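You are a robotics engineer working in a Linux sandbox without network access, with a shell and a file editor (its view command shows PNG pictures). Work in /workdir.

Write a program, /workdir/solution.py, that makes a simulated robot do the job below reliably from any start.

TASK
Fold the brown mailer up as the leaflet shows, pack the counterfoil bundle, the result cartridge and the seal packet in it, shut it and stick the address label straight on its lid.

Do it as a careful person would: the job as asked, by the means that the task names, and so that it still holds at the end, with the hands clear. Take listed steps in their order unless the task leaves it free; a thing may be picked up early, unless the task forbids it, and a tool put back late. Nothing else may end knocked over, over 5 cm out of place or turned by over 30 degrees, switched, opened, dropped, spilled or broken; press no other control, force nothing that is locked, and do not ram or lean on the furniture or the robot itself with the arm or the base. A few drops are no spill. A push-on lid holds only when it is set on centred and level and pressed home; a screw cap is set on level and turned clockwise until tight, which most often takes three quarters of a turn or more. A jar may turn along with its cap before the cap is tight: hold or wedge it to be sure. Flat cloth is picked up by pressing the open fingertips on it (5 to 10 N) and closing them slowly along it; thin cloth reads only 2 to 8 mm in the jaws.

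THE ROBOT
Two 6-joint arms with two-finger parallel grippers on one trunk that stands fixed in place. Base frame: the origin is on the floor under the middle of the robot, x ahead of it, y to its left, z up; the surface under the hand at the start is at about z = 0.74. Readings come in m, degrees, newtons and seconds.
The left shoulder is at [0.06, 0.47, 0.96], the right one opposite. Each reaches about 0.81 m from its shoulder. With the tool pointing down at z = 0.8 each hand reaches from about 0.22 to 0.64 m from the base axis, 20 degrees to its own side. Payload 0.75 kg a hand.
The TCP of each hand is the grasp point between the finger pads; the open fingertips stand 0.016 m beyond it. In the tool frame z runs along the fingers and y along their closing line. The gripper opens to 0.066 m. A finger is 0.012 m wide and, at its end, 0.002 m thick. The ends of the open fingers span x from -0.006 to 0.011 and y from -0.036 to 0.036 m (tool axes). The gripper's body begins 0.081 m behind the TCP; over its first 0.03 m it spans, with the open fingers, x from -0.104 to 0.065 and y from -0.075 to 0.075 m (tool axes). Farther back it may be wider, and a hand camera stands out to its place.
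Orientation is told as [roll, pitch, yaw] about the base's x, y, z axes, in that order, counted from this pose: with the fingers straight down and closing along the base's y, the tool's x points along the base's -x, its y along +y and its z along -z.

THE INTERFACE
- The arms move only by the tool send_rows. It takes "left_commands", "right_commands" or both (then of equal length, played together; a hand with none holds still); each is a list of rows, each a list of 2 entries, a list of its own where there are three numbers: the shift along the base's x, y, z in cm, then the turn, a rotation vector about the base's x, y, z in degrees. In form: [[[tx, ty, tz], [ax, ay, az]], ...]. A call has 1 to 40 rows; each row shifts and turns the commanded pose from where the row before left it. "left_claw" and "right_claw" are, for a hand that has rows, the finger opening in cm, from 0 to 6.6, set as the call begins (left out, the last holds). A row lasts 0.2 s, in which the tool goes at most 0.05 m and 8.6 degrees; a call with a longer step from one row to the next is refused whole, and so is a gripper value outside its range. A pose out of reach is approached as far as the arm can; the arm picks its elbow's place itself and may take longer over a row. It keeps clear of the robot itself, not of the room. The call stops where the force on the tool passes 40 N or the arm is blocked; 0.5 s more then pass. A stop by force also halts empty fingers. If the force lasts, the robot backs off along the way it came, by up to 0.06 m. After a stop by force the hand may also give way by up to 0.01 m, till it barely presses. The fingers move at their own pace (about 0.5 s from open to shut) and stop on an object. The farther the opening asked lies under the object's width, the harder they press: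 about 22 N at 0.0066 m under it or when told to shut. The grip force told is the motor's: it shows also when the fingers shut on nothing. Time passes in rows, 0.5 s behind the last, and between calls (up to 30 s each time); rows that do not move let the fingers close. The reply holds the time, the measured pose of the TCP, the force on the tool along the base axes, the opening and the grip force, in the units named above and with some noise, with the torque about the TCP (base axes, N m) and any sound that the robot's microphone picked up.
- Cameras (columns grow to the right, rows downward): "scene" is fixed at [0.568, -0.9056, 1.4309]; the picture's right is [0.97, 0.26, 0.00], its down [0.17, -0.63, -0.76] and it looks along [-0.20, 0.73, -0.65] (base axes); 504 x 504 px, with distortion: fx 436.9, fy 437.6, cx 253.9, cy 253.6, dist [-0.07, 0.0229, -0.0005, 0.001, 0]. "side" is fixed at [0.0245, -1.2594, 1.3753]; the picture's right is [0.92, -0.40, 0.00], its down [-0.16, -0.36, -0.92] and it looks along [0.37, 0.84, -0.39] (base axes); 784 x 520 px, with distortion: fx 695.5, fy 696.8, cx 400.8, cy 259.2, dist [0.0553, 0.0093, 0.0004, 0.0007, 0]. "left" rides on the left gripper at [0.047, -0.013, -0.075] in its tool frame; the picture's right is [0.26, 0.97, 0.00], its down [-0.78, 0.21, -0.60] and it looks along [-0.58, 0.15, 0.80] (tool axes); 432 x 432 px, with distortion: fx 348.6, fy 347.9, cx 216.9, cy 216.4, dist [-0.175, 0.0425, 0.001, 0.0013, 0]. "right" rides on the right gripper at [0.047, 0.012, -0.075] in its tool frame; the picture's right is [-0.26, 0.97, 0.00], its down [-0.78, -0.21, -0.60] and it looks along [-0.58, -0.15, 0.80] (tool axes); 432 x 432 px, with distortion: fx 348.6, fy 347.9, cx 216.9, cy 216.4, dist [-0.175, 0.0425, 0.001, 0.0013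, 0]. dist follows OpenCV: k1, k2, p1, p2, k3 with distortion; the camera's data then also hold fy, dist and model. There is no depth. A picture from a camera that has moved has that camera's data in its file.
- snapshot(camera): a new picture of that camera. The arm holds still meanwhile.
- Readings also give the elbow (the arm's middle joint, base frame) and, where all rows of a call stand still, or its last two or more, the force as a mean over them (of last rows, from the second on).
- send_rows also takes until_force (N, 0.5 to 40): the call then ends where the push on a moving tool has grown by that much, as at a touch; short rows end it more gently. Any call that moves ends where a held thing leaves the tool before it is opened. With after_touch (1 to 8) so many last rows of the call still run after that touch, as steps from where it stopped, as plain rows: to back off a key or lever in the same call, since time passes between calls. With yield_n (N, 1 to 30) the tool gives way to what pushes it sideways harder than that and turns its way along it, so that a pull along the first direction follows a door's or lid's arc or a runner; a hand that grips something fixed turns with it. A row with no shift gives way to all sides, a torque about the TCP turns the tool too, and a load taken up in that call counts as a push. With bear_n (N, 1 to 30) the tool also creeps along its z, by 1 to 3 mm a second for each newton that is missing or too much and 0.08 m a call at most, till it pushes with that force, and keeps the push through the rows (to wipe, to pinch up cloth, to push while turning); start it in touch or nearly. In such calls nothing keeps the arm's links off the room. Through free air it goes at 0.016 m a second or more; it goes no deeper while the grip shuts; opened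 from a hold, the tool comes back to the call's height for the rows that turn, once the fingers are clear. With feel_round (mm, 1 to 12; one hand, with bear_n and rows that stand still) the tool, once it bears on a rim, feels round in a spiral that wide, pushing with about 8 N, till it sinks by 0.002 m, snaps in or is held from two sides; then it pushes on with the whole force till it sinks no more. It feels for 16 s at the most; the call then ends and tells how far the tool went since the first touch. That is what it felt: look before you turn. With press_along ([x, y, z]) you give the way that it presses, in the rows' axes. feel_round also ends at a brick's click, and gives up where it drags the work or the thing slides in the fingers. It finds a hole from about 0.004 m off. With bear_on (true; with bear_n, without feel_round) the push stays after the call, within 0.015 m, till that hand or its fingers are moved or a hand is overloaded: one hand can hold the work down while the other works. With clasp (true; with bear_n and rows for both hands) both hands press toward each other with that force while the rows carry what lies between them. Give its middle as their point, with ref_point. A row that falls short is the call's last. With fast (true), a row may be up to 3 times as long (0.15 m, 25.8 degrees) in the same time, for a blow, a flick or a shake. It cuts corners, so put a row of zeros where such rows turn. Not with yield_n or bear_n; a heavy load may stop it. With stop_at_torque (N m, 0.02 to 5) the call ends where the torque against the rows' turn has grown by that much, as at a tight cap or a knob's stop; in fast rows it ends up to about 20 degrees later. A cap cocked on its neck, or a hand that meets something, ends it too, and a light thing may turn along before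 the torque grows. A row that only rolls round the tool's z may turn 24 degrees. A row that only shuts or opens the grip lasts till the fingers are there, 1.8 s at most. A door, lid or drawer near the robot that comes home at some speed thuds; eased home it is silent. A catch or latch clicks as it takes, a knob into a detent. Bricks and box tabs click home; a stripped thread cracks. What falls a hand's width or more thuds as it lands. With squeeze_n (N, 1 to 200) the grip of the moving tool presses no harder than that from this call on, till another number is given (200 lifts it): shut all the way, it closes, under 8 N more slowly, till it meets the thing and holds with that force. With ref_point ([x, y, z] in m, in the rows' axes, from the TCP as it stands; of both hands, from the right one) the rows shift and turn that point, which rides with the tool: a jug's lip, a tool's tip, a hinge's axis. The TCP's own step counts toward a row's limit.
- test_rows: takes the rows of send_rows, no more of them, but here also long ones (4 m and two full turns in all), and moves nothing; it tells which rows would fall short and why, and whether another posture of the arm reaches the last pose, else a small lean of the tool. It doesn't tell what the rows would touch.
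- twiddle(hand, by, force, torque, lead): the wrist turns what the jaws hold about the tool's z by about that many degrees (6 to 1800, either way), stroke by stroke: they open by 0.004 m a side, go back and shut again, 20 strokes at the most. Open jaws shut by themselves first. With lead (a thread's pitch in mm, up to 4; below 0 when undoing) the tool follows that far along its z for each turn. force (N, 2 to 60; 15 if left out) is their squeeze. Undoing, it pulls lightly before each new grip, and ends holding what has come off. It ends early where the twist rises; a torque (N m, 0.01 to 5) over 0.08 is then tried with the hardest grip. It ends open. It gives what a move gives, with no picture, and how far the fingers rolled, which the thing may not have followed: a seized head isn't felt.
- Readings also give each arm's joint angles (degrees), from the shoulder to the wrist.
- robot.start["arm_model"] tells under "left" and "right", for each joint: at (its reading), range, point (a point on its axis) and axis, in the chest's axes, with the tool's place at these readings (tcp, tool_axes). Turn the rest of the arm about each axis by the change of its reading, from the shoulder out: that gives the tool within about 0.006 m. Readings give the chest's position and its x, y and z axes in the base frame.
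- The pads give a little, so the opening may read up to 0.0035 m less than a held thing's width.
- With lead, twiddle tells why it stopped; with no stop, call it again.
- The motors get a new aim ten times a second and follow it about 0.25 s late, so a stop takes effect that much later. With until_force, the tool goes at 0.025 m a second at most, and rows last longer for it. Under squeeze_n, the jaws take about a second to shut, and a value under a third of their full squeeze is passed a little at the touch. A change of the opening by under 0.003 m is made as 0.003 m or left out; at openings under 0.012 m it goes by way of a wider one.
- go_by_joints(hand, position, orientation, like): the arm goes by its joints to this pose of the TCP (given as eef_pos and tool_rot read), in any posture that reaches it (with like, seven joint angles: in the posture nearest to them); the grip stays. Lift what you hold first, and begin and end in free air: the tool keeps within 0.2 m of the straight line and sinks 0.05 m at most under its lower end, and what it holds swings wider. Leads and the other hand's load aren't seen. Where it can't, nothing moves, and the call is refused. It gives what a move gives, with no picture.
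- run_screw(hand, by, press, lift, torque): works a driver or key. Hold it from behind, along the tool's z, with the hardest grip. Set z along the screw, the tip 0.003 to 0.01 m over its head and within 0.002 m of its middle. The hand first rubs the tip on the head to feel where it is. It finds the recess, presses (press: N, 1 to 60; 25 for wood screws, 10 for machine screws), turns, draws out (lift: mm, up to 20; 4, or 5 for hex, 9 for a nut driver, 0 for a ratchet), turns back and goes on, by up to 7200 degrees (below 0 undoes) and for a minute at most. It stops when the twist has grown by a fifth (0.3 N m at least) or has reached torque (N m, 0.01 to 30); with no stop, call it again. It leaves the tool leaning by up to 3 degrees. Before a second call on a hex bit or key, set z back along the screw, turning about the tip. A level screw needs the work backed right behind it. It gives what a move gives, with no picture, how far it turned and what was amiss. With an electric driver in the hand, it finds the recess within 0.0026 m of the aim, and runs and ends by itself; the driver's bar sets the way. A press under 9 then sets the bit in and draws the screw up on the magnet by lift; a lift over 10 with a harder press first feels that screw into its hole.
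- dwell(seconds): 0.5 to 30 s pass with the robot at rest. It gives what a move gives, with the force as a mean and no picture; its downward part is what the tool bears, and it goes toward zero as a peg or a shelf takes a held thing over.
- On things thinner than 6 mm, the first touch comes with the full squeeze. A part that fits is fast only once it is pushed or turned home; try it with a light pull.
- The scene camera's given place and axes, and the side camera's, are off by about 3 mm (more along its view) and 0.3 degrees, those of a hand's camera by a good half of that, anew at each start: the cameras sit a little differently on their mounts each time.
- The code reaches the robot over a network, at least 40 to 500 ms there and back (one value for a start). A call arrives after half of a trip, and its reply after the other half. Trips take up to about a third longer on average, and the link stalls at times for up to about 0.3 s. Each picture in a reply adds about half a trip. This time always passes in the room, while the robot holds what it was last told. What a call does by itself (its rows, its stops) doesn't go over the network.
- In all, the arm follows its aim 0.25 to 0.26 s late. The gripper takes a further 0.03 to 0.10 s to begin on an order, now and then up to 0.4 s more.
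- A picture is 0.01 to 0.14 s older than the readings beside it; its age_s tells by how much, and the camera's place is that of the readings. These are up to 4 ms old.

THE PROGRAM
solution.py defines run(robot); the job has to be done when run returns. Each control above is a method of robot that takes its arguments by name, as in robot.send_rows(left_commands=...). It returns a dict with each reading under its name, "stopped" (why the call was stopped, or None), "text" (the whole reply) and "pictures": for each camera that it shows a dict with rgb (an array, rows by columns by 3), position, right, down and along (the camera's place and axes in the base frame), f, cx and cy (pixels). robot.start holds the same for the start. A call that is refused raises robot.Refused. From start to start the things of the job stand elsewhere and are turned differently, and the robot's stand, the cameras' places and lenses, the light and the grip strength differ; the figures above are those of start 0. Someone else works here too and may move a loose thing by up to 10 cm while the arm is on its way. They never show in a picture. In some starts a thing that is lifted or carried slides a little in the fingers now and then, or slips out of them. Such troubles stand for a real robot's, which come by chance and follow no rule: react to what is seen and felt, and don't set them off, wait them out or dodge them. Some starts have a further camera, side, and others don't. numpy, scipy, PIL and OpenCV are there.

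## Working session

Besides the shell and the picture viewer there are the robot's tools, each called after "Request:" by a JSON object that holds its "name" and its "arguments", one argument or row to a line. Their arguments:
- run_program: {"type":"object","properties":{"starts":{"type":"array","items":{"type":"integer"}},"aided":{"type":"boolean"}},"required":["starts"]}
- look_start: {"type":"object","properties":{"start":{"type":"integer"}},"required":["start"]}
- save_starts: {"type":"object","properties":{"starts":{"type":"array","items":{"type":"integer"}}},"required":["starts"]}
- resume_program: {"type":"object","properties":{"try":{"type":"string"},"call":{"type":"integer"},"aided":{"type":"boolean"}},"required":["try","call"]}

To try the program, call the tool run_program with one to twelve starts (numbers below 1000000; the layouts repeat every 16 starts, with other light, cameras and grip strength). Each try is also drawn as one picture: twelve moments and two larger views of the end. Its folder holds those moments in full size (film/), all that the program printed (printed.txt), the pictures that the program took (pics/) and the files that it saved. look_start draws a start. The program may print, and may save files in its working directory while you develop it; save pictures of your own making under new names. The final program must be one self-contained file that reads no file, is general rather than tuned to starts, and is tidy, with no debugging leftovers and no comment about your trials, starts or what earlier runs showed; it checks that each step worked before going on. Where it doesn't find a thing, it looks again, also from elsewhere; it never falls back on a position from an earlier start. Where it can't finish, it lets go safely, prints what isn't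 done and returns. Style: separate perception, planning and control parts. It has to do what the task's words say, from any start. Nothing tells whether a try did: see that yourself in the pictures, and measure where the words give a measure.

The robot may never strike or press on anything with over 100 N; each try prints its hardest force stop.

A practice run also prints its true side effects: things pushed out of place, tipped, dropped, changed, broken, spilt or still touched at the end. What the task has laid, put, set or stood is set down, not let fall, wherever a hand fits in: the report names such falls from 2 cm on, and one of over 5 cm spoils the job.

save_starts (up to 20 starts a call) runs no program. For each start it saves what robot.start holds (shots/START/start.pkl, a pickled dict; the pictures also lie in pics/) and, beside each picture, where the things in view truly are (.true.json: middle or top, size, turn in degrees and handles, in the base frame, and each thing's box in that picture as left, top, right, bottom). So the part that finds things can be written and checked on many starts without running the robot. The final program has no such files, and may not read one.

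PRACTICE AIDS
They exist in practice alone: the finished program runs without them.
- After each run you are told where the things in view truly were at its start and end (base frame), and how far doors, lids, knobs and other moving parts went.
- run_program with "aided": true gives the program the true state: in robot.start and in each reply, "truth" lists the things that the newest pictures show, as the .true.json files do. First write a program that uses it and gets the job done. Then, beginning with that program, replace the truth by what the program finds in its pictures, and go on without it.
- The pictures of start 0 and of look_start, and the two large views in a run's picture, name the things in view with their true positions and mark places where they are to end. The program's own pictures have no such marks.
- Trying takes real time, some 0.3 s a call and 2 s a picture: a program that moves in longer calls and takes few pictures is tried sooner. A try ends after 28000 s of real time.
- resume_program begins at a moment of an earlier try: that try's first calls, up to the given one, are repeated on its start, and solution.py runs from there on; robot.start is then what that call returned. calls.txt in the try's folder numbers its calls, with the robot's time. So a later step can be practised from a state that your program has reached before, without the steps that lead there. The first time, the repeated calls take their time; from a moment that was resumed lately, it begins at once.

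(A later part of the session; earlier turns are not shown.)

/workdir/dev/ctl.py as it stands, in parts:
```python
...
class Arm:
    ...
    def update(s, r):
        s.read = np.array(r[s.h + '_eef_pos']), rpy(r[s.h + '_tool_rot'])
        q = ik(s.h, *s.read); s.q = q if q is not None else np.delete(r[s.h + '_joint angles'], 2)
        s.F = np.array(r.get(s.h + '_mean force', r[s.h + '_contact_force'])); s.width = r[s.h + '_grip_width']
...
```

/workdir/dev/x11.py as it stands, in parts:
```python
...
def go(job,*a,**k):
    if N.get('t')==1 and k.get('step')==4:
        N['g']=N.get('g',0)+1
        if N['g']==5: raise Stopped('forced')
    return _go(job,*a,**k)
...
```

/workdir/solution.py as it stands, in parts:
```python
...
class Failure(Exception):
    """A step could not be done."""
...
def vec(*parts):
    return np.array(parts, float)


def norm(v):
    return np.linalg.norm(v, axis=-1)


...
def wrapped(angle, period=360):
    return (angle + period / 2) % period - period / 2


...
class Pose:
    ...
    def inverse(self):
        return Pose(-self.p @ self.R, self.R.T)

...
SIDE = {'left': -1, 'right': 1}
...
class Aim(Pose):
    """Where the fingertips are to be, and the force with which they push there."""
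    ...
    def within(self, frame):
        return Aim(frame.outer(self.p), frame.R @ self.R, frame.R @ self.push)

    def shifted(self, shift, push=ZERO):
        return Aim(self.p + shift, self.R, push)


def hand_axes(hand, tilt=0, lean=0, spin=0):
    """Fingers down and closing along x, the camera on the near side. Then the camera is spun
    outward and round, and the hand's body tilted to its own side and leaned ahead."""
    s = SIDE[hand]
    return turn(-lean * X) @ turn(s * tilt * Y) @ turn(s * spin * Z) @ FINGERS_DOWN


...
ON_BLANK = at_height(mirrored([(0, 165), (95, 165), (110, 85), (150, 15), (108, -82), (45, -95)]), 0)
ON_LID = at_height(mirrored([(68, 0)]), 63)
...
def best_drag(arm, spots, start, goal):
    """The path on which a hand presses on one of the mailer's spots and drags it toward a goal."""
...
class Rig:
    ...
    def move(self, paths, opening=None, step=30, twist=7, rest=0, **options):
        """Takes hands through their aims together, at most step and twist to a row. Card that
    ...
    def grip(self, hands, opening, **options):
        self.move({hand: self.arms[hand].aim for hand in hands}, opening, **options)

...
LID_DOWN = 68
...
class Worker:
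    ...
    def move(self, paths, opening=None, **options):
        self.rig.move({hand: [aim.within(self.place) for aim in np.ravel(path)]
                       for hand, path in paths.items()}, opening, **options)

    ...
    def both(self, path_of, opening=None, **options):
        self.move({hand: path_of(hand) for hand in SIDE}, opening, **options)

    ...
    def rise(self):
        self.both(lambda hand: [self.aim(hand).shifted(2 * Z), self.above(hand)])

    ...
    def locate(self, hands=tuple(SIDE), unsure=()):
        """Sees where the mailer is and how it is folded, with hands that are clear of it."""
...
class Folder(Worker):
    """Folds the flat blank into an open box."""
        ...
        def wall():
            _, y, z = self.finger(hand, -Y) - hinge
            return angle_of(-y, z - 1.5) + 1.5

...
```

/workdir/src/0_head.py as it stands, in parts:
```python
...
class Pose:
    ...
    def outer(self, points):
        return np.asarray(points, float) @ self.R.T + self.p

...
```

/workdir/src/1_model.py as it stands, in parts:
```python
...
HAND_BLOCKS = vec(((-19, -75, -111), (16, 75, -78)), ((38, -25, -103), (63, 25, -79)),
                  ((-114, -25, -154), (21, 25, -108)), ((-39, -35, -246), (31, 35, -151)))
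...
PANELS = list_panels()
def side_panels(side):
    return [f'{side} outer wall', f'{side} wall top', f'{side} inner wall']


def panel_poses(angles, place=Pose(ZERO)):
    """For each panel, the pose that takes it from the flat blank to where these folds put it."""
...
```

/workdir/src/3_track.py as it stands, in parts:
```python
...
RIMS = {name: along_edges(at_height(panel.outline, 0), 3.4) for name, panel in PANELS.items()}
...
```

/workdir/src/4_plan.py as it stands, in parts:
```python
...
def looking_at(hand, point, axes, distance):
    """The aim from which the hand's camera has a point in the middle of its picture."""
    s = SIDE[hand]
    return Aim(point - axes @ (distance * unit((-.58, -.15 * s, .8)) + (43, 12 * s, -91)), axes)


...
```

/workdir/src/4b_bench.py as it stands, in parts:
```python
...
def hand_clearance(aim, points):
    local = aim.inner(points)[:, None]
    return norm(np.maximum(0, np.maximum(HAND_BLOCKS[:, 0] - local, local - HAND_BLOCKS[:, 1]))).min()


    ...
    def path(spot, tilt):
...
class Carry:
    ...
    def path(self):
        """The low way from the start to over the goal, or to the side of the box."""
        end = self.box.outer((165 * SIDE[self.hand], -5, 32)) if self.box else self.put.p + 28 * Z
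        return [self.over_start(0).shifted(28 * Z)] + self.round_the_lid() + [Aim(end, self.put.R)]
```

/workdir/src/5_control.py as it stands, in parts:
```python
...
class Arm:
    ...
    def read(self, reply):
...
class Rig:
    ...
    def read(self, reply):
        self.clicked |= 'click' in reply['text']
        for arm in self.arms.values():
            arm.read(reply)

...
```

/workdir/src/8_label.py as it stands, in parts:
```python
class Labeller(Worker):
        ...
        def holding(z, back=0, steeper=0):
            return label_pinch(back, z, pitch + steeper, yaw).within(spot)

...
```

Request:
{"name": "resume_program", "arguments": {
  "try": "073_start26",
  "call": 392,
  "aided": true
}}

```text
start 26: the program ran to its end; ended at 826 s after 43 calls; force stops 0; side effects: none; picture: runs/075_start26/film.png
truly, at the start (base frame, m): brown mailer middle [0.316, -0.02, 0.741], turned -115.0 degrees; counterfoil bundle middle [0.254, 0.283, 0.748], turned 102.0 degrees; brown mailer inside top [0.32, -0.022, 0.743], turned -115.0 degrees; result cartridge middle [0.361, 0.35, 0.748], turned 107.0 degrees; seal packet middle [0.476, 0.249, 0.748], turned 10.0 degrees; address label middle [0.409, -0.392, 0.815], turned -93.0 degrees; brown mailer back wall middle [0.392, -0.056, 0.741], turned to -0.0 degrees (shut 90.0, open 0.0); brown mailer right back ear middle [0.346, -0.153, 0.741], turned to 0.0 degrees (shut 90.0, open 0.0); brown mailer right outer wall middle [0.265, -0.13, 0.741], turned to -0.0 degrees (shut 90.0, open 0.0); brown mailer left inner wall middle [0.397, 0.154, 0.741], turned to -0.0 degrees (shut 90.0, open 0.0); brown mailer lid middle [0.467, -0.09, 0.741], turned to -0.0 degrees (shut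 90.0, open 0.0); brown mailer right wall top middle [0.25, -0.163, 0.741], turned to -0.0 degrees (shut 90.0, open 0.0); brown mailer right lid wing middle [0.424, -0.182, 0.741], turned to 0.0 degrees (shut 90.0, open 0.0); brown mailer front wall middle [0.24, 0.015, 0.741], turned to 0.0 degrees (shut 90.0, open 0.0); brown mailer left back ear middle [0.436, 0.043, 0.741], turned to 0.0 degrees (shut 90.0, open 0.0); brown mailer right front ear middle [0.196, -0.083, 0.741], turned to -0.0 degrees (shut 90.0, open 0.0)
truly, at the end (base frame, m): brown mailer middle [0.388, 0.027, 0.741], turned -108.0 degrees; counterfoil bundle middle [0.393, 0.027, 0.768], turned -18.0 degrees; result cartridge middle [0.399, 0.053, 0.751], turned -20.0 degrees; seal packet middle [0.381, -0.001, 0.751], turned -21.0 degrees; address label middle [0.409, -0.392, 0.815], turned -93.0 degrees; brown mailer left wall top middle [0.415, 0.107, 0.806], turned to 93.6 degrees (shut 90.0, open 0.0); brown mailer right wall top middle [0.362, -0.054, 0.806], turned to 92.5 degrees (shut 90.0, open 0.0); brown mailer right front ear middle [0.334, -0.045, 0.773], turned to 89.4 degrees (shut 90.0, open 0.0); brown mailer left outer wall middle [0.416, 0.111, 0.774], turned to 89.6 degrees (shut 90.0, open 0.0); brown mailer right outer wall middle [0.361, -0.058, 0.774], turned to 89.6 degrees (shut 90.0, open 0.0); brown mailer left inner wall middle [0.414, 0.104, 0.774], turned to 85.8 degrees (shut 90.0, open 0.0); brown mailer left lid wing middle [0.47, 0.106, 0.856], turned to -0.2 degrees (shut 90.0, open 0.0); brown mailer right inner wall middle [0.363, -0.051, 0.775], turned to 86.9 degrees (shut 90.0, open 0.0); brown mailer left back ear middle [0.442, 0.098, 0.773],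 turned to 89.4 degrees (shut 90.0, open 0.0); brown mailer right lid wing middle [0.407, -0.086, 0.856], turned to -1.2 degrees (shut 90.0, open 0.0); brown mailer right back ear middle [0.39, -0.063, 0.773], turned to 89.4 degrees (shut 90.0, open 0.0)
truly, parts that move: brown mailer back wall turns from 90 (shut) to 0 (open) degrees: -0 at the start, -0 to -0 on the way, -0 at the end; brown mailer right back ear turns from 90 (shut) to 0 (open) degrees: 0 at the start, 0 to 90 on the way, 89.4 at the end; brown mailer right outer wall turns from 90 (shut) to 0 (open) degrees: -0 at the start, -0 to 90.4 on the way, 89.6 at the end; brown mailer left inner wall turns from 90 (shut) to 0 (open) degrees: -0 at the start, -0 to 85.8 on the way, 85.8 at the end; brown mailer lid turns from 90 (shut) to 0 (open) degrees: -0 at the start, -0.7 to -0 on the way, -0.7 at the end; brown mailer right wall top turns from 90 (shut) to 0 (open) degrees: -0 at the start, -0 to 92.8 on the way, 92.5 at the end; brown mailer right lid wing turns from 90 (shut) to 0 (open) degrees: 0 at the start, -1.2 to 0 on the way, -1.2 at the end; brown mailer front wall turns from 90 (shut) to 0 (open) degrees: 0 at the start, 0 to 0 on the way, 0 at the end
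```

```bash
cd /workdir && W=190 ./st 075 flaps | head -60
```

```text
== flaps at call 392
396  SEE ag0.78 err -0.6,0.8,0.1 fw~89 bw~89 lfe~89 lbe~92 low~90 lwt~94 liw~86 rfe~89 rbe~92 row~90 rwt~94 riw~86
397 slide_to |L -103,-11,52 e-1,-1,0 F-1,-3,3 w44 |R 103,-10,47 e2,-1,-5 F3,-4,3 w44 | lbe=89
399 slide_to |L -174,-45,85 e-1,-1,-1 F0,0,-4 w44 |R 168,-61,81 e1,1,-5 F-4,2,-5 w44 | box=-25,391,-17 sp=29,3,11,89,0
403  SEE ag0.83 err -0.4,0.7,0.0 
405 slide_to |L -95,-8,45 e-3,2,-1 F-6,-5,3 w44 |R 91,-7,43 e2,2,-3 F10,-3,3 w44 | cb=0,4,28,91,2 rc=-27,2,11,88,0
410  SEE ag0.76 err -0.3,-0.8,0.3 
417  SEE ag0.79 err -1.5,-0.5,-0.2 
420 slide_to |L -171,-52,85 e-1,0,-1 F0,0,-4 w44 |R 171,-57,82 e1,0,-4 F-5,3,-4 w44 | box=-25,392,-19
424  SEE ag0.79 err -1.0,-0.8,0.7 
427 slide_to |L -174,-47,85 e-2,0,-1 F1,0,-5 w44 |R 169,-59,81 e1,1,-5 F-5,2,-4 w44 | cb=-2,5,28,90,2 sp=29,2,11,87,0
431  SEE ag0.79 err -0.7,-0.7,-0.0 fw~91
433 slide_to |L -95,-9,46 e-3,2,0 F-6,-5,3 w44 |R 90,-10,42 e2,1,-4 F9,-3,3 w44 | rc=-29,2,11,88,0
EXC Failure('the mailer does not slide to the work place') [('f', 2287), ('flaps', 2169), ('insist', 1290), ('fold_lid_flaps', 2317), ('slide_to', 1424)]
```

```bash
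cd /workdir && W=200 ./lg 075 397 408 a | cut -c1-200; sed -n 1,20p runs/075*/calls.txt | cut -c1-600 | tail -14
```

```text
397 slide_to |L -103,-11,52 e-1,-1,0 F-1,-3,3 w44 |R 103,-10,47 e2,-1,-5 F3,-4,3 w44 | lbe=89
398 slide_to |L -95,-6,45 e-3,4,-1 F-8,-3,3 w44 |R 91,-7,42 e3,2,-4 F9,-4,3 w44 | 
399 slide_to |L -174,-45,85 e-1,-1,-1 F0,0,-4 w44 |R 168,-61,81 e1,1,-5 F-4,2,-5 w44 | box=-25,391,-17 sp=29,3,11,89,0
400 rise |L -173,-45,125 e-1,-1,0 F-1,1,-3 w44 |R 168,-61,121 e2,1,-4 F-1,-1,-4 w44 | 
401 locate |L -222,-98,130 e0,-1,0 F0,5,-2 w66 |R 285,40,126 e3,0,-4 F3,-4,0 w66 | 
403  SEE ag0.83 err -0.4,0.7,0.0 
404 slide_to |L -102,-11,50 e1,-1,-2 F0,-5,3 w44 |R 104,-9,49 e2,0,-3 F4,-2,3 w44 | 
405 slide_to |L -95,-8,45 e-3,2,-1 F-6,-5,3 w44 |R 91,-7,43 e2,2,-3 F10,-3,3 w44 | cb=0,4,28,91,2 rc=-27,2,11,88,0
406 slide_to |L -172,-48,85 e-1,0,-1 F1,1,-4 w44 |R 170,-59,81 e1,1,-5 F-4,1,-5 w44 | 
407 rise |L -172,-48,125 e-1,0,0 F0,2,-4 w44 |R 171,-58,120 e3,2,-5 F2,-1,-6 w44 | 
408 locate |L -261,-36,131 e-2,1,1 F0,2,-4 w66 |R 264,-10,126 e2,0,-4 F1,0,-5 w66 | 
7 6.4 s snapshot
8 6.6 s snapshot
9 9.2 s send_rows
10 9.3 s snapshot
11 9.4 s snapshot
12 11.5 s send_rows
13 11.6 s snapshot
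14 11.8 s snapshot
15 13.8 s send_rows
16 13.9 s snapshot
17 14.1 s snapshot
18 15.9 s send_rows
19 16.0 s snapshot
20 16.1 s snapshot
```

```bash
cd /workdir && cat > dev/x12.py <<'E'
def fold_lid_flaps(job,hand):
    for force,dy,tilt in ((7,-30,58),(13,-30,58),(13,30,58),(10,-30,40)):
        job.rise(); job.locate()
        def at(hand,y,gap,f=0):
            out=SIDE[hand]*X
            return Aim(out*(90+gap)+(0,y-10,46+gap/2),hand_axes(hand,tilt,0,90),-f*out)
        job.both(lambda h:[at(h,0,80),at(h,0,12)],44)
        for k in range(4): job.both(lambda h:at(h,dy*k/3,0,force),step=5)
        job.both(lambda h:[at(h,dy,12),at(h,dy,80)],step=8)
        if tilt==58 and dy==30: break
    job.rise(); job.locate()
    raise Failure('x')
Folder.fold_lid_flaps=fold_lid_flaps
E
./build x4 x12; echo "run=practice(JOB,STAGES,'073','flaps')" >> solution.py
```

```text
(no output)
```

Request:
{"name": "resume_program", "arguments": {
  "try": "073_start26",
  "call": 392,
  "aided": true
}}

```text
start 26: the program ran to its end; ended at 797 s after 35 calls; force stops 0; side effects: none; picture: runs/076_start26/film.png
truly, at the start (base frame, m): brown mailer middle [0.316, -0.02, 0.741], turned -115.0 degrees; counterfoil bundle middle [0.254, 0.283, 0.748], turned 102.0 degrees; brown mailer inside top [0.32, -0.022, 0.743], turned -115.0 degrees; result cartridge middle [0.361, 0.35, 0.748], turned 107.0 degrees; seal packet middle [0.476, 0.249, 0.748], turned 10.0 degrees; address label middle [0.409, -0.392, 0.815], turned -93.0 degrees; brown mailer back wall middle [0.392, -0.056, 0.741], turned to -0.0 degrees (shut 90.0, open 0.0); brown mailer right back ear middle [0.346, -0.153, 0.741], turned to 0.0 degrees (shut 90.0, open 0.0); brown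 mailer right outer wall middle [0.265, -0.13, 0.741], turned to -0.0 degrees (shut 90.0, open 0.0); brown mailer left inner wall middle [0.397, 0.154, 0.741], turned to -0.0 degrees (shut 90.0, open 0.0); brown mailer lid middle [0.467, -0.09, 0.741], turned to -0.0 degrees (shut 90.0, open 0.0); brown mailer right wall top middle [0.25, -0.163, 0.741], turned to -0.0 degrees (shut 90.0, open 0.0); brown mailer right lid wing middle [0.424, -0.182, 0.741], turned to 0.0 degrees (shut 90.0, open 0.0); brown mailer front wall middle [0.24, 0.015, 0.741], turned to 0.0 degrees (shut 90.0, open 0.0); brown mailer left back ear middle [0.436, 0.043, 0.741], turned to 0.0 degrees (shut 90.0, open 0.0); brown mailer right front ear middle [0.196, -0.083, 0.741], turned to -0.0 degrees (shut 90.0, open 0.0)
truly, at the end (base frame, m): brown mailer middle [0.373, 0.002, 0.741], turned -89.0 degrees; counterfoil bundle middle [0.377, 0.002, 0.768], turned 0.0 degrees; result cartridge middle [0.375, 0.029, 0.751], turned -2.0 degrees; seal packet middle [0.375, -0.026, 0.751], turned 0.0 degrees; address label middle [0.409, -0.392, 0.815], turned -93.0 degrees; brown mailer right lid wing middle [0.427, -0.098, 0.856], turned to -1.2 degrees (shut 90.0, open 0.0); brown mailer left lid wing middle [0.425, 0.103, 0.856], turned to -0.2 degrees (shut 90.0, open 0.0); label feeder middle [0.454, -0.394, 0.777], turned -93.0 degrees; brown mailer right wall top middle [0.374, -0.083, 0.806], turned to 92.7 degrees (shut 90.0, open 0.0); brown mailer left wall top middle [0.372, 0.087, 0.806], turned to 94.0 degrees (shut 90.0, open 0.0); brown mailer right outer wall middle [0.374, -0.086, 0.774], turned to 89.6 degrees (shut 90.0, open 0.0); brown mailer left outer wall middle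 [0.372, 0.091, 0.774], turned to 89.6 degrees (shut 90.0, open 0.0); brown mailer right front ear middle [0.345, -0.083, 0.773], turned to 89.4 degrees (shut 90.0, open 0.0); brown mailer left front ear middle [0.343, 0.087, 0.773], turned to 89.4 degrees (shut 90.0, open 0.0); brown mailer right inner wall middle [0.374, -0.079, 0.775], turned to 86.7 degrees (shut 90.0, open 0.0); brown mailer left inner wall middle [0.372, 0.083, 0.774], turned to 85.4 degrees (shut 90.0, open 0.0)
truly, parts that move: brown mailer back wall turns from 90 (shut) to 0 (open) degrees: -0 at the start, -0 to -0 on the way, -0 at the end; brown mailer right back ear turns from 90 (shut) to 0 (open) degrees: 0 at the start, 0 to 90 on the way, 89.4 at the end; brown mailer right outer wall turns from 90 (shut) to 0 (open) degrees: -0 at the start, -0 to 90.4 on the way, 89.6 at the end; brown mailer left inner wall turns from 90 (shut) to 0 (open) degrees: -0 at the start, -0 to 85.4 on the way, 85.4 at the end; brown mailer lid turns from 90 (shut) to 0 (open) degrees: -0 at the start, -0.7 to -0 on the way, -0.7 at the end; brown mailer right wall top turns from 90 (shut) to 0 (open) degrees: -0 at the start, -0 to 92.8 on the way, 92.7 at the end; brown mailer right lid wing turns from 90 (shut) to 0 (open) degrees: 0 at the start, -1.2 to 0 on the way, -1.2 at the end; brown mailer front wall turns from 90 (shut) to 0 (open) degrees: 0 at the start, 0 to 0 on the way, 0 at the end
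```

```bash
cd /workdir && W=200 ./lg 076 392 440 a | cut -c1-160 | grep -v "locate\|rise"
```

```text
396  SEE ag0.79 err -0.9,1.0,0.1 fw~89 bw~89 lfe~89 lbe~92 low~90 lwt~94 liw~86 rfe~89 rbe~92 row~90 rwt~94 riw~86
397 fold_lid_fl |L -103,-10,52 e-1,-1,0 F-2,-3,2 w44 |R 102,-9,47 e1,-1,-5 F1,-3,3 w44 | lbe=89
398 fold_lid_fl |L -94,-6,45 e-3,3,-1 F-9,-4,2 w44 |R 91,-7,42 e3,2,-4 F10,-4,4 w44 | 
399 fold_lid_fl |L -95,-15,45 e-3,4,-1 F-4,4,-6 w44 |R 91,-14,42 e2,5,-4 F3,5,-5 w44 | 
400 fold_lid_fl |L -94,-25,45 e-3,4,-1 F-4,5,-4 w44 |R 91,-25,42 e3,4,-4 F2,4,-5 w44 | 
401 fold_lid_fl |L -95,-33,46 e-2,4,0 F-3,4,-5 w44 |R 90,-35,42 e3,5,-4 F2,4,-5 w44 | 
402 fold_lid_fl |L -173,-38,84 e0,-2,-2 F2,3,-5 w44 |R 169,-41,83 e1,1,-3 F-4,4,-4 w44 | 
406  SEE ag0.80 err -1.1,0.6,0.0 
407 fold_lid_fl |L -104,-11,51 e-1,-2,-1 F-2,-3,2 w44 |R 102,-10,48 e1,0,-4 F3,-4,2 w44 | 
408 fold_lid_fl |L -94,-3,48 e-2,6,2 F-12,-3,2 w44 |R 91,-6,44 e3,4,-2 F15,-4,3 w44 | box=-1,377,-1 cb=0,4,28,90,2
409 fold_lid_fl |L -94,-14,47 e-2,6,1 F-7,5,-6 w44 |R 91,-13,42 e3,6,-4 F6,5,-6 w44 | 
410 fold_lid_fl |L -95,-23,47 e-3,6,1 F-6,4,-5 w44 |R 91,-23,43 e3,6,-3 F7,4,-5 w44 | 
411 fold_lid_fl |L -94,-30,47 e-2,7,1 F-6,5,-5 w44 |R 90,-33,44 e3,7,-2 F6,5,-5 w44 | 
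412 fold_lid_fl |L -174,-36,85 e-1,-1,-1 F2,4,-4 w44 |R 169,-41,82 e2,0,-4 F-3,3,-5 w44 | 
416  SEE ag0.79 err -1.2,0.5,0.5 
417 fold_lid_fl |L -103,-11,51 e0,-1,-1 F-2,-3,4 w44 |R 104,-10,49 e3,-1,-3 F2,-4,3 w44 | 
418 fold_lid_fl |L -94,-4,46 e-2,4,0 F-13,-3,3 w44 |R 91,-7,45 e3,4,-1 F14,-4,2 w44 | box=0,376,1
419 fold_lid_fl |L -94,6,48 e-2,5,2 F-11,-4,4 w44 |R 91,3,44 e3,3,-2 F11,-5,2 w44 | 
420 fold_lid_fl |L -94,15,48 e-2,4,2 F-11,-4,4 w44 |R 91,12,44 e3,3,-2 F11,-5,3 w44 | 
421 fold_lid_fl |L -94,26,48 e-2,4,2 F-11,-4,3 w44 |R 91,23,44 e3,3,-2 F11,-5,4 w44 | 
422 fold_lid_fl |L -173,21,84 e-1,-1,-2 F1,4,-4 w44 |R 170,19,82 e2,0,-4 F-2,6,-4 w44 | rc=-27,2,11,87,0
426  SEE ag0.77 err -0.9,1.0,-0.2 
EXC Failure('x') [('f', 2287), ('flaps', 2169), ('insist', 1290), ('fold_lid_flaps', 2314)]
```

```bash
cd /workdir; grep -n "HAND_BLOCKS" -A4 src/1_model.py | head -12; cat > tmp/c.py <<'E'
import sys; sys.path.insert(0,'/workdir')
exec(''.join(open(f).read() for f in sorted(__import__('glob').glob('/workdir/src/*.py'))))
base={'front wall':90,'back wall':90}
for h in SIDE: base.update(zip(side_panels(h),(90,94,85.5))); base[h+' front ear']=base[h+' back ear']=90
S={'flat':{}, 'wings':{'left lid wing':100,'right lid wing':100,'tuck flap':58}, 'lid31':{'left lid wing':100,'right lid wing':100,'tuck flap':55,'lid':31}}
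for x,tilt,lean in ((40,52,0),(45,48,0),(50,45,0),(45,48,-6),(55,40,0)):
    aim=Aim((x,-51.5,55),hand_axes('right',tilt,lean,90))
    o=[]
    for k,a in S.items():
        P=panel_poses({**dict.fromkeys(PANELS,0),**base,**a})
        pts=np.vstack([P[n].outer(RIMS[n][0]) for n in ('lid','right lid wing','tuck flap')])
        o.append(round(hand_clearance(aim,pts)))
    o.append(round(hand_clearance(aim,P['right wall top'].outer(RIMS['right wall top'][0]))))
    corners=aim.outer(np.array([c for b in HAND_BLOCKS for c in product(*b.T)]))
    print(x,tilt,lean,o,corners[:,0].min().round())
E
python3 tmp/c.py
```

```text
12:HAND_BLOCKS = vec(((-19, -75, -111), (16, 75, -78)), ((38, -25, -103), (63, 25, -79)),
13-                  ((-114, -25, -154), (21, 25, -108)), ((-39, -35, -246), (31, 35, -151)))
14-PLATFORM = at_height(np.mgrid[-600:601:15, 88:179:15].reshape(2, -1).T, 80)     # the arms' table
15-
16-
40 52 0 [28, 23, 13, 33] 55.0
45 48 0 [28, 23, 13, 39] 49.0
50 45 0 [28, 24, 15, 43] 46.0
45 48 -6 [34, 23, 13, 39] 49.0
55 40 0 [28, 23, 14, 48] 37.0
```

```bash
cd /workdir && ./ed 4b <<'E'
def clasping_drag(hand, start, goal):
.....
    return [at(0, 80), at(0, 12), *(at(part, 0, 7) for part in np.linspace(0, 1, 5)), at(1, 12), at(1, 80)]


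class BenchPlan:
=====
class BenchPlan:
E
./ed 6 <<'E'
    def slide_to(self, goal, tolerance=7):
.....
        raise Failure('the mailer does not slide to the work place')
=====
    def drag_pressed(self, goal, spots):
        """Drags the flat blank or the shut box under the fingertips of both hands."""
        paths = {hand: best_drag(arm, spots, self.place, goal) for hand, arm in self.rig.arms.items()}
        self.rig.move({hand: path[:2] for hand, path in paths.items()}, 12)
        self.rig.move({hand: path[2] for hand, path in paths.items()}, step=4)
        self.rig.move({hand: path[3:] for hand, path in paths.items()}, step=8, twist=4)

    def drag_gripped(self, goal):
        """Drags the open box by its front wall."""
        def astride(hand, z=54):
            return Aim((50 * SIDE[hand], -51.5, z), hand_axes(hand, 45, 0, 90))

        def before(hand):
            return astride(hand, 85).shifted(vec(50 * SIDE[hand], -40, 0))

        self.both(lambda hand: [before(hand), astride(hand, 82)], 26)
        self.both(astride, step=8)
        self.rig.grip(SIDE, 0)
        self.both(lambda hand: astride(hand).within(self.place.inverse() * goal), step=6, twist=2)
        self.place = goal
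        self.rig.grip(SIDE, 26)
        self.both(lambda hand: [astride(hand, 85), before(hand)], step=15)

    def slide_to(self, goal, tolerance=7):
        for _ in range(6):
            self.rise()
            self.locate()
            if norm(goal.p - self.place.p) < tolerance and abs(wrapped(goal.yaw - self.place.yaw)) < tolerance / 3:
                return
            if self.locked and self.lid_angle < LID_DOWN:
                self.drag_gripped(goal)
            else:
                self.drag_pressed(goal, ON_LID if self.locked else ON_BLANK)
        raise Failure('the mailer does not slide to the work place')
E
./build x4 x11; echo "run=practice(JOB,STAGES,'073','flaps')" >> solution.py
```

```text
(no output)
```

Request:
{"name": "resume_program", "arguments": {
  "try": "073_start26",
  "call": 392,
  "aided": true
}}

```text
start 26: the program ran to its end; ended at 1093 s after 213 calls; force stops 0; side effects: none; picture: runs/077_start26/film.png
truly, at the start (base frame, m): brown mailer middle [0.316, -0.02, 0.741], turned -115.0 degrees; counterfoil bundle middle [0.254, 0.283, 0.748], turned 102.0 degrees; brown mailer inside top [0.32, -0.022, 0.743], turned -115.0 degrees; result cartridge middle [0.361, 0.35, 0.748], turned 107.0 degrees; seal packet middle [0.476, 0.249, 0.748], turned 10.0 degrees; address label middle [0.409, -0.392, 0.815], turned -93.0 degrees; brown mailer back wall middle [0.392, -0.056, 0.741], turned to -0.0 degrees (shut 90.0, open 0.0); brown mailer right back ear middle [0.346, -0.153, 0.741], turned to 0.0 degrees (shut 90.0, open 0.0); brown mailer right outer wall middle [0.265, -0.13, 0.741], turned to -0.0 degrees (shut 90.0, open 0.0); brown mailer left inner wall middle [0.397, 0.154, 0.741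], turned to -0.0 degrees (shut 90.0, open 0.0); brown mailer lid middle [0.467, -0.09, 0.741], turned to -0.0 degrees (shut 90.0, open 0.0); brown mailer right wall top middle [0.25, -0.163, 0.741], turned to -0.0 degrees (shut 90.0, open 0.0); brown mailer right lid wing middle [0.424, -0.182, 0.741], turned to 0.0 degrees (shut 90.0, open 0.0); brown mailer front wall middle [0.24, 0.015, 0.741], turned to 0.0 degrees (shut 90.0, open 0.0); brown mailer left back ear middle [0.436, 0.043, 0.741], turned to 0.0 degrees (shut 90.0, open 0.0); brown mailer right front ear middle [0.196, -0.083, 0.741], turned to -0.0 degrees (shut 90.0, open 0.0)
truly, at the end (base frame, m): brown mailer middle [0.38, 0.003, 0.741], turned -91.0 degrees; counterfoil bundle middle [0.378, 0.005, 0.768], turned -5.0 degrees; address label middle [0.381, -0.017, 0.806], turned -94.0 degrees; brown mailer lid middle [0.381, 0.003, 0.804], turned to 91.5 degrees (shut 90.0, open 0.0); brown mailer right wall top middle [0.378, -0.083, 0.806], turned to 92.1 degrees (shut 90.0, open 0.0); brown mailer front wall middle [0.329, 0.004, 0.774], turned to 89.2 degrees (shut 90.0, open 0.0); brown mailer tuck flap middle [0.332, 0.004, 0.773], turned to 88.1 degrees (shut 90.0, open 0.0); brown mailer left wall top middle [0.382, 0.088, 0.806], turned to 93.1 degrees (shut 90.0, open 0.0); brown mailer right lid wing middle [0.38, -0.069, 0.781], turned to 103.2 degrees (shut 90.0, open 0.0); brown mailer right front ear middle [0.349, -0.082, 0.773], turned to 89.4 degrees (shut 90.0, open 0.0); brown mailer right inner wall middle [0.379, -0.079, 0.775], turned to 87.3 degrees (shut 90.0, open 0.0); brown mailer right outer wall middle [0.378, -0.086, 0.774], turned to 89.6 degrees (shut 90.0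, open 0.0); brown mailer left lid wing middle [0.384, 0.076, 0.781], turned to 99.3 degrees (shut 90.0, open 0.0); brown mailer back wall middle [0.431, 0.001, 0.774], turned to 91.2 degrees (shut 90.0, open 0.0); brown mailer left front ear middle [0.353, 0.088, 0.773], turned to 89.4 degrees (shut 90.0, open 0.0); brown mailer left inner wall middle [0.382, 0.084, 0.774], turned to 86.2 degrees (shut 90.0, open 0.0)
truly, parts that move: brown mailer back wall turns from 90 (shut) to 0 (open) degrees: -0 at the start, -0 to 91.2 on the way, 91.2 at the end; brown mailer right back ear turns from 90 (shut) to 0 (open) degrees: 0 at the start, 0 to 89.5 on the way, 89.5 at the end; brown mailer right outer wall turns from 90 (shut) to 0 (open) degrees: -0 at the start, -0 to 89.6 on the way, 89.6 at the end; brown mailer left inner wall turns from 90 (shut) to 0 (open) degrees: -0 at the start, -0 to 86.6 on the way, 86.2 at the end; brown mailer lid turns from 90 (shut) to 0 (open) degrees: -0 at the start, -1 to 91.5 on the way, 91.5 at the end; brown mailer right wall top turns from 90 (shut) to 0 (open) degrees: -0 at the start, -0 to 93.4 on the way, 92.1 at the end; brown mailer right lid wing turns from 90 (shut) to 0 (open) degrees: 0 at the start, -1.2 to 172 on the way, 103.2 at the end; brown mailer front wall turns from 90 (shut) to 0 (open) degrees: 0 at the start, 0 to 90.4 on the way, 89.2 at the end
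```

```bash
cd /workdir && W=170 ./st 077 flaps | grep -v "fold_wing\|free_wings" | head -90
```

```text
== flaps at call 392
396  SEE ag0.78 err -0.9,0.9,0.1 fw~89 bw~89 lfe~89 lbe~92 low~90 lwt~94 liw~86 rfe~89 rbe~92 row~90 rwt~94 riw~86
397 drag_grippe |L -53,-52,80 e-2,-1,-2 F-3,-3,1 w26 |R 51,-51,77 e2,0,-5 F3,-3,2 w26 | lbe=89
400 drag_grippe |L -52,-52,53 e1,0,-1 F3,-2,0 w3 |R 49,-53,52 e1,1,-2 F4,0,4 w3 | box=-38,352,-19
405 withdraw |R 60,-52,63 e2,2,-5 F-6,2,-5 w39 | box=-35,350,-19
421  SEE ag0.81 err -1.1,0.0,0.3 
424 drag_grippe |L -51,-53,55 e0,2,1 F-1,1,3 w3 |R 51,-52,54 e2,2,0 F6,0,5 w3 | box=-34,353,-19 cb=2,2,28,90,2
425 drag_grippe |L -51,-51,55 e-2,-1,1 F-1,-1,1 w3 |R 51,-51,54 e1,-1,0 F3,-4,5 w3 | box=0,371,0
431  SEE ag0.77 err -1.0,-0.3,-0.1 fw~91
436  SEE ag0.79 err -1.6,-1.4,0.2 bw~87 l~3 tf~-5
438 bend_tuck |R -28,-21,153 e3,5,-1 F-2,1,7 w66 | l=3 tf=114 box=2,371,-2
439 bend_tuck |R 259,-21,241 e0,-1,1 F-3,5,0 w66 | bw=91 l=0 tf=57
441  SEE ag0.77 err -1.2,-1.2,0.1 l~4 tf~57
451  SEE ag0.79 err -1.3,-0.3,-0.3 bw~88 l~2 rlw~172
== shut at call 460
463  SEE ag0.80 err -0.5,-0.6,0.5 llw~100 rlw~101
467  SEE ag0.80 err -0.7,-0.6,0.6 
471  SEE ag0.83 err -2.1,-0.7,0.5 
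473 tuck_in |R 4,42,151 e2,-2,-3 F0,0,8 w52 | l=5 tf=115
474 tuck_in |R 4,25,152 e1,0,0 F-7,8,4 w35 | l=9 tf=110 box=2,385,2 rc=-27,0,11,88,0 sp=27,-1,11,90,0
475 tuck_in |R 4,1,140 e3,2,2 F-5,6,4 w36 | l=22 tf=108
476 tuck_in |R 3,-18,119 e2,-2,1 F-4,3,3 w36 | l=42 tf=106
477 tuck_in |R 1,-27,103 e1,-4,0 F-2,1,5 w38 | l=54 tf=104
478 withdraw |L -86,-8,72 e1,-1,0 F-1,-2,3 w66 | tf=102
479 withdraw |R 2,-29,103 e1,-4,0 F2,-2,0 w52 | l=52 tf=96 box=2,387,1 cb=2,0,28,90,2
481 withdraw |R 7,-34,122 e-1,-2,1 F-6,4,-2 w52 | l=43 tf=84
486 withdraw |R 7,-34,126 e0,-3,1 F-1,1,-3 w52 | l=41 tf=81
489 travel |R 174,-51,130 e1,0,0 F-1,5,-2 w52 | l=27 tf=62 box=81,376,9 cb=-5,2,28,89,2 rc=-33,1,11,87,0 sp=25,-1,11,89,0
500  SEE ag0.73 err -2.3,1.9,0.1 fw~88 bw~107 tf~71
501 drag_grippe |L -54,-57,81 e-2,-2,-1 F-4,-3,2 w26 |R 48,-57,79 e0,-3,-3 F3,-5,2 w25 | llw=104 rlw=107 box=81,381,8
502 drag_grippe |L -52,-63,55 e0,0,1 F-1,-2,2 w25 |R 46,-63,55 e-2,-2,1 F2,-4,6 w25 | fw=88 box=80,388,8
503 drag_grippe |L -52,-53,54 e-1,1,0 F-1,-1,4 w3 |R 46,-52,54 e-2,1,0 F2,-2,6 w3 | box=81,380,8
504 drag_grippe |L -52,-52,54 e-1,-1,0 F7,1,-6 w2 |R 47,-51,54 e-2,-2,0 F1,-6,4 w3 | bw=88 box=22,390,21 cb=-2,0,28,87,2 rc=-31,1,12,85,0
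505 drag_grippe |L -53,-62,54 e-1,-1,0 F0,-1,0 w25 |R 47,-62,54 e-2,-1,0 F0,-3,3 w26 | llw=106 box=18,400,22
506 drag_grippe |L -102,-102,84 e-1,0,-1 F5,1,-4 w25 |R 99,-99,86 e0,0,1 F-1,5,-4 w26 | llw=100 rlw=104 cb=-3,-2,28,87,2
519  SEE ag0.85 err -0.8,1.8,0.4 bw~91 l~25 tf~63
523  SEE ag0.88 err -0.8,1.3,0.6 
524 drag_grippe |L -51,-56,81 e-1,-2,-1 F-4,-1,3 w25 |R 50,-55,80 e0,-2,-2 F2,-6,2 w25 | llw=104 box=18,403,21
525 drag_grippe |L -48,-64,57 e1,-1,3 F-2,-1,6 w25 |R 50,-63,54 e-2,-2,0 F1,-4,3 w25 | llw=102 rlw=106 box=14,411,20 sp=27,-2,11,89,0
526 drag_grippe |L -49,-53,56 e1,2,2 F0,-1,4 w3 |R 50,-53,53 e0,0,-1 F0,-4,2 w3 | llw=100 box=18,404,20 cb=-1,-3,28,86,2
527 drag_grippe |L -50,-52,57 e1,-1,3 F4,2,0 w3 |R 49,-52,54 e-1,-1,0 F-4,4,-4 w3 | rlw=103 box=1,372,0 cb=-2,-1,28,85,2 rc=-32,2,12,83,0
528 drag_grippe |L -48,-64,56 e1,-1,2 F1,1,-1 w26 |R 50,-64,54 e-1,-3,0 F-4,3,-4 w25 | box=0,383,-1
529 drag_grippe |L -96,-105,83 e-1,-1,-2 F4,3,-4 w26 |R 104,-98,85 e0,0,0 F-3,4,-4 w26 | liw=87 cb=-2,-2,28,87,2
533  SEE ag0.87 err -1.4,0.7,0.2 bw~88 l~29
537  SEE ag0.86 err -2.5,1.4,0.4 tf~59
539 tuck_in |R 4,-8,118 e1,-6,-6 F0,-1,4 w52 | l=43 tf=108
540 tuck_in |R 3,-14,115 e1,-3,-4 F-6,4,-1 w39 | tf=112 bw=90 sp=27,-2,11,87,0
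541 tuck_in |R 3,-16,114 e1,-6,-5 F-1,1,2 w37 | rc=-32,0,11,83,0
   !! ['stopped in row 1 (right hand): the held thing left the tool; the commanded pose is now the measured one']
543 tuck_in |R 2,-21,102 e0,-4,-1 F-3,-1,4 w39 | l=54 tf=114
544 tuck_in |R 2,-27,86 e-1,-7,-6 F-1,-1,6 w40 | l=66 tf=109
545 tuck_in |R 2,-29,77 e-1,-3,-3 F0,-1,9 w46 | fw=90 l=71 tf=104
546 tuck_in |R 2,-30,76 e-1,-3,-4 F0,1,5 w58 | l=68
551  SEE ag0.83 err -1.1,1.0,-0.1 bw~92 l~66 tf~107
553 press_lid |R 3,-26,65 e4,1,-3 F3,-1,21 w48 | l=92 tf=88
557  SEE ag0.79 err -1.1,0.5,-0.2 l~85 tf~90
== address at call 557
   .. fit_label [0.3, 0.7, np.float64(0.2)]
568 peel_label |R 392,8,74 e-1,1,-1 F3,-7,12 w5 | al=392,409,77,-3,0
569 peel_label |R 393,-18,181 e1,-1,-4 F0,0,-4 w0 | al=393,380,167,-6,29
571  SEE ag0.87 err -2.9,0.6,-0.0 
572 travel |R 20,-28,178 e1,-1,-4 F9,-2,1 w0 | al=22,-1,168,-3,23
573 lay_label |L -112,29,169 e-2,-1,-2 F-5,-5,-1 w66 |R 18,-28,110 e-1,-1,-5 F9,-2,2 w0 | al=20,-1,101,-3,23
   .. fit_label [2.1, 0.5, np.float64(-0.2)]
575 lay_label |R 17,-27,70 e0,0,-4 F9,-2,4 w0 | al=20,1,72,-3,7
578 lay_label |R 18,-28,74 e1,-1,-3 F-11,3,-5 w8 | al=19,1,70,-3,3
579 lay_label |R 8,-47,89 e-1,-1,-2 F-12,3,-4 w9 | al=19,0,67,-3,3
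   .. fit_label [-1.2, -2.7, np.float64(-2.9)]
== end at call 604
```

```bash
cd /workdir; cat src/8_label.py; grep -n "def fit_label" -B2 -A32 src/3b_things.py; grep -h "fit_label\|lay_label.*al=" runs/072_start{17,18,21,22,25,26}/log.txt | sed 's/|.*| al/ al/; s/np.float64//' | awk '/fit_label/||/,67,/||/,10[0-9],/' | cut -c1-70
```

```text
class Labeller(Worker):
    """Takes the label off its feeder and sticks it on the shut lid."""

    def see_label(self, guess):
        """The label's pose on the feeder, from two close looks; None if it is not there."""
        views = []
        for angles in ((0, 15, 10), (0, -20, 30), (-15, 0, 90), (0, -25, 170), (20, -20, 20), (0, 0, 60)):
            look = looking_at('right', guess.p, hand_axes('right', *angles), 230)
            if len(views) < 2 and self.rig.arms['right'].trouble([look]) < 1:
                self.travel('right', [look], FULL_OPENING)
                views.append(self.rig.view('right'))
        return fit_label(views, guess) if views else None

    def choose_pinch(self):
        """The flattest and straightest pinch on the label (pitch, yaw) that there is room for."""
        costs = {(pitch, yaw): self.rig.arms['right'].trouble(peeling_path(self.label, pitch, yaw))
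                 + (pitch / 25)**2 + abs(yaw) / 10
                 for pitch, yaw in product(range(25, 61, 5), range(-64, 65, 8))}
        pinches = sorted((pinch for pinch in costs if costs[pinch] < np.inf), key=costs.get)
        for pinch in pinches:
            path = peeling_path(self.label, *pinch)
            if pinch == pinches[0]:
                self.travel('right', path[:1], 26)
            if self.rig.allows('right', path):
                return pinch
        raise Failure('there is no room for a hand at the label')

    def laying_pitch(self, place, yaw):
        """The least pitch at which the right hand can lay the label on a box, or None."""
        for pitch in (18, 21, 24):
            path = [label_pinch(back, z, pitch + steeper, yaw).within(place * LABEL_SPOT)
                    for back, z, steeper in ((0, 7, 0), (24, 13, 0), (27, 24, 8))]
            if self.rig.arms['right'].trouble(path) < .1:
                return pitch
        return None

    def turn_box_for(self, yaw):
        """Slides the shut box to where the label can be laid on it from this side."""
        places = [Pose.flat(*place) for place in product((-30, 0, 30), (385, 400), range(-50, 51, 10))]
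        places = [place for place in places if self.laying_pitch(place, yaw) == 18]
        if places:
            self.stand_by('right')
            self.slide_to(min(places, key=lambda place: norm(place.p - self.place.p) + abs(place.yaw + .7 * yaw)), 15)

    def peel_label(self, pitch, yaw):
        path = peeling_path(self.label, pitch, yaw)
        self.travel('right', path[:3], 26)
        self.rig.move({'right': path[3]}, step=6, rest=1)
        self.rig.grip(['right'], 0, rest=2)
        self.rig.move({'right': path[4:]}, step=4)

    def lay_label(self, yaw):
        """Lays the pinched label on the lid, as the left camera sees it; False if none is held."""
        def holding(z, back=0, steeper=0):
            return label_pinch(back, z, pitch + steeper, yaw).within(spot)

        def presser(z, force=0):
            return Aim(z * Z, hand_axes('left', 25, 10, 0), -force * Z).within(far_end)

        far_end = LABEL_SPOT * Pose.flat(-yaw / 4, 20, yaw)
        self.locate(['left'])
        spot, pitch = LABEL_SPOT, self.laying_pitch(self.place, yaw) or 27
        self.travel('right', [holding(115).within(self.place)])
        for angles in ((12, 0, 90), (5, 0, 60), (20, 0, 110)):
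            self.move({'left': looking_at('left', spot.p + 12 * Z, far_end.R @ hand_axes('left', *angles), 260),
                       'right': holding(48)}, step=15, rest=2)
            hanging = self.rig.arms['right'].tips * label_pinch(0, 0, -5, yaw).inverse()
            if seen := fit_label([self.rig.view('left')], hanging):
                break
        else:
            return False
        spot = LABEL_SPOT * (seen.inverse() * hanging)
        self.go('right', [holding(45), holding(7)], step=4)
        self.go('left', [presser(85).shifted(-100 * far_end.R[:, 0]), presser(45), presser(7)], 6)
        self.go('left', presser(0, 7), step=3, rest=2)
        self.go('right', holding(10), 8, rest=1)
        self.go('right', [holding(11, 7), holding(13, 17), holding(24, 20, 8)], step=3)
        self.go('right', [holding(65, 22, 8), holding(75, 22, 8).shifted(150 * self.place.R[0])])
        self.go('left', self.way_off('left', 20 * Z))
        return True

    def press_label(self):
        hand = 'right' if self.place.outer(LABEL_SPOT.p)[0] > 0 else 'left'
        self.stand_by(OTHER[hand])
        self.go(hand, [self.above(hand), Aim(50 * Z, hand_axes(hand, 0, -10, 0)).within(LABEL_SPOT)])
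        for opening, y in product((14, 42), (28, 10, -10, -28)):
            spot = Aim((0, y, 0), hand_axes(hand, 0, -10, 0)).within(LABEL_SPOT)
            self.go(hand, spot.shifted(10 * Z), opening)
            self.go(hand, [spot.shifted(3 * Z)] + [spot.shifted(ZERO, -9 * Z)] * 4 + [spot.shifted(10 * Z)], step=4)

    def label_on_lid(self):
        """The label's pose in the mailer's frame, or None if it does not lie flat on the lid."""
        self.stand_by('right')
        self.go('left', [self.above('left'), looking_at('left', LABEL_SPOT.p, hand_axes('left', 15, 20, 0), 220)],
                FULL_OPENING, rest=1)
        seen = fit_label([self.rig.view('left')], self.place * LABEL_SPOT)
        return seen and self.place.inverse() * seen

    def search_label(self, views):
        """The label's pose on its feeder, by these pictures or by more."""
        for x, y, spin in ((380, 450, 0), (330, 300, 60), (300, 550, 30), (450, 380, -20), (350, 430, 90)):
            look = looking_at('right', vec(x, y, 40), hand_axes('right', 0, 10, spin), 380)
            if (guess := views and find_label(views)) and (label := self.see_label(guess)):
                return label
            if self.rig.arms['right'].trouble([look]) < np.inf:
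                self.travel('right', [look], FULL_OPENING)
                views = views[-2:] + [self.rig.view('right')]
        raise Failure('the address label is not to be found')

    def stick_label(self):
        self.stand_by('left')
        self.label = self.see_label(self.label) or self.search_label([])
        pitch, yaw = self.choose_pinch()
        if not self.laying_pitch(self.place, yaw):
            self.turn_box_for(yaw)
        self.peel_label(pitch, yaw)
        return self.lay_label(yaw)

    def smooth_label(self):
        self.press_label()
        seen = self.label_on_lid()
        if seen and abs(seen.yaw) > 8:
            raise Failure(f'the label is stuck {abs(seen.yaw):.0f} degrees askew')
        return seen
80-
81-
82:def fit_label(views, pose):
83-    """Moves the label within its plane onto its edges in close pictures; None if it is not there."""
84-    points, ways = along_edges(at_height(LABEL, 0), 2.5)
85-    images = [np.log(30 + cv2.morphologyEx(view.rgb[..., 2], cv2.MORPH_CLOSE, np.ones((11, 11))))
86-              for view in views]
87-    for reach in (24, 14, 8, 4):
88-        def pixels(change):
89-            return [view.pixels((pose * Pose.flat(*change)).outer(points)) for view in views]
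90-
91-        normals = [view.normals(pose.outer(points), ways @ pose.R.T) for view in views]
92-        edges = [steepest_fall(*parts, reach) for parts in zip(images, pixels(ZERO), normals)]
93-        found, fall = (np.concatenate(part) for part in zip(*edges))
94-
95-        def misfit(change):
96-            return ((np.vstack(pixels(change)) - found) * np.vstack(normals)).sum(1) * (fall > .012)
97-
98-        change, off, _ = robust_fit(misfit, ZERO, reach / 8, restraint=.01)
99-        pose = pose * Pose.flat(*change)
100-    return pose if np.mean((fall > .012) & (abs(off) < 2.5)) > .5 else None
101-
102-
103-def bare_bench(views, covered):
104-    """The cells of the map that are seen to be bench top, or that only loose things cover."""
105-    bare = np.zeros_like(covered)
106-    for view in views:
107-        plain = gaussian_gradient_magnitude(np.log(view.light), 1) < .022
108-        plain &= view.lit & (norm(cv2.blur(view.tint, (3, 3))) < .12)
109-        count, patches = cv2.connectedComponents(cv2.erode(np.uint8(plain), np.ones((3, 3))))
110-        pixels = view.pixels(at_height(MAP, 0))
111-        seen = map_coordinates(patches, [pixels[..., 1], pixels[..., 0]], order=0) * ~covered
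112-        beside = np.bincount(seen[maximum_filter(covered, 13)], minlength=count) > 40
113-        bare |= (seen > 0) & beside[seen] & (MAP[..., 1] > PLATFORM[:, 1].max())
114-    bare = maximum_filter(cv2.erode(np.uint8(bare), np.ones((3, 3))), 5) > 0
   .. fit_label None
   .. fit_label [0.1, -0.7, (-2.7)]
   .. fit_label [-0.0, -0.0, (-0.1)]
500 lay_label  al=21,0,106,-2,22
   .. fit_label [2.8, 0.2, (-3.6)]
   .. fit_label [-2.3, -2.3, (0.3)]
   .. fit_label [-0.4, -2.2, (-0.6)]
   .. fit_label [-0.4, 0.4, (-0.2)]
555 lay_label  al=23,1,103,0,23
   .. fit_label [0.8, 0.5, (-2.0)]
   .. fit_label [0.3, -2.3, (2.5)]
   .. fit_label [-0.5, 1.4, (-0.2)]
   .. fit_label [-0.5, -2.0, (0.1)]
   .. fit_label [0.6, 2.2, (-0.8)]
   .. fit_label [-1.7, -4.1, (1.6)]
   .. fit_label None
   .. fit_label None
   .. fit_label None
   .. fit_label [3.5, -2.9, (2.9)]
   .. fit_label [-0.0, 0.8, (-0.1)]
500 lay_label  al=23,0,104,-1,23
   .. fit_label [7.2, 0.2, (0.9)]
   .. fit_label [-3.2, -0.7, (-1.9)]
   .. fit_label [-0.3, 0.3, (0.1)]
   .. fit_label [0.4, 0.3, (-0.0)]
538 lay_label  al=19,0,100,0,24
   .. fit_label [3.3, 2.3, (-1.7)]
544 lay_label  al=18,0,67,1,3
   .. fit_label [-2.2, -4.8, (0.8)]
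   .. fit_label [-2.7, 2.7, (-2.5)]
   .. fit_label [-0.0, 0.5, (-0.0)]
428 lay_label  al=22,-1,102,-2,24
   .. fit_label [2.0, 0.3, (0.2)]
   .. fit_label [0.7, -3.6, (-2.4)]
```

```bash
cd /workdir && ./ed 8 <<'E'
        for angles in ((12, 0, 90), (5, 0, 60), (20, 0, 110)):
            self.move({'left': looking_at('left', spot.p + 12 * Z, far_end.R @ hand_axes('left', *angles), 260),
                       'right': holding(48)}, step=15, rest=2)
=====
        self.go('right', holding(48), step=15)
        for axes in (hand_axes('left', 11, 28, 0), far_end.R @ hand_axes('left', 5, 0, 60),
                     far_end.R @ hand_axes('left', 12, 0, 90)):
            self.go('left', looking_at('left', spot.p + 12 * Z, axes, 260), rest=2)
E
./mockall 2>&1 | tail -20; ./build x4
```

```text
-- 0 EXC Failure('"fold lid flaps" did not work in 3 tries') [('f', 2294), ('flaps', 2176), ('insist', 1282)]
-- 1 EXC Failure('"fold lid flaps" did not work in 3 tries') [('f', 2294), ('flaps', 2176), ('insist', 1282)]
-- 2 EXC Failure('"fold lid flaps" did not work in 3 tries') [('f', 2294), ('flaps', 2176), ('insist', 1282)]
-- 3 EXC Failure('"fold lid flaps" did not work in 3 tries') [('f', 2294), ('flaps', 2176), ('insist', 1282)]
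-- 4 EXC Failure('"fold lid flaps" did not work in 3 tries') [('f', 2294), ('flaps', 2176), ('insist', 1282)]
-- 5 EXC Failure('"fold lid flaps" did not work in 3 tries') [('f', 2294), ('flaps', 2176), ('insist', 1282)]
-- 6 EXC Failure('"fold lid flaps" did not work in 3 tries') [('f', 2294), ('flaps', 2176), ('insist', 1282)]
-- 7 EXC Failure('"fold lid flaps" did not work in 3 tries') [('f', 2294), ('flaps', 2176), ('insist', 1282)]
-- 8 EXC Failure('"fold lid flaps" did not work in 3 tries') [('f', 2294), ('flaps', 2176), ('insist', 1282)]
-- 9 EXC Failure('"fold lid flaps" did not work in 3 tries') [('f', 2294), ('flaps', 2176), ('insist', 1282)]
-- 10 EXC Failure('"fold lid flaps" did not work in 3 tries') [('f', 2294), ('flaps', 2176), ('insist', 1282)]
-- 11 EXC Failure('"fold lid flaps" did not work in 3 tries') [('f', 2294), ('flaps', 2176), ('insist', 1282)]
-- 12 EXC Failure('"fold lid flaps" did not work in 3 tries') [('f', 2294), ('flaps', 2176), ('insist', 1282)]
-- 13 EXC Failure('"fold lid flaps" did not work in 3 tries') [('f', 2294), ('flaps', 2176), ('insist', 1282)]
-- 14 EXC Failure('"fold lid flaps" did not work in 3 tries') [('f', 2294), ('flaps', 2176), ('insist', 1282)]
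-- 15 EXC Failure('"fold lid flaps" did not work in 3 tries') [('f', 2294), ('flaps', 2176), ('insist', 1282)]
```

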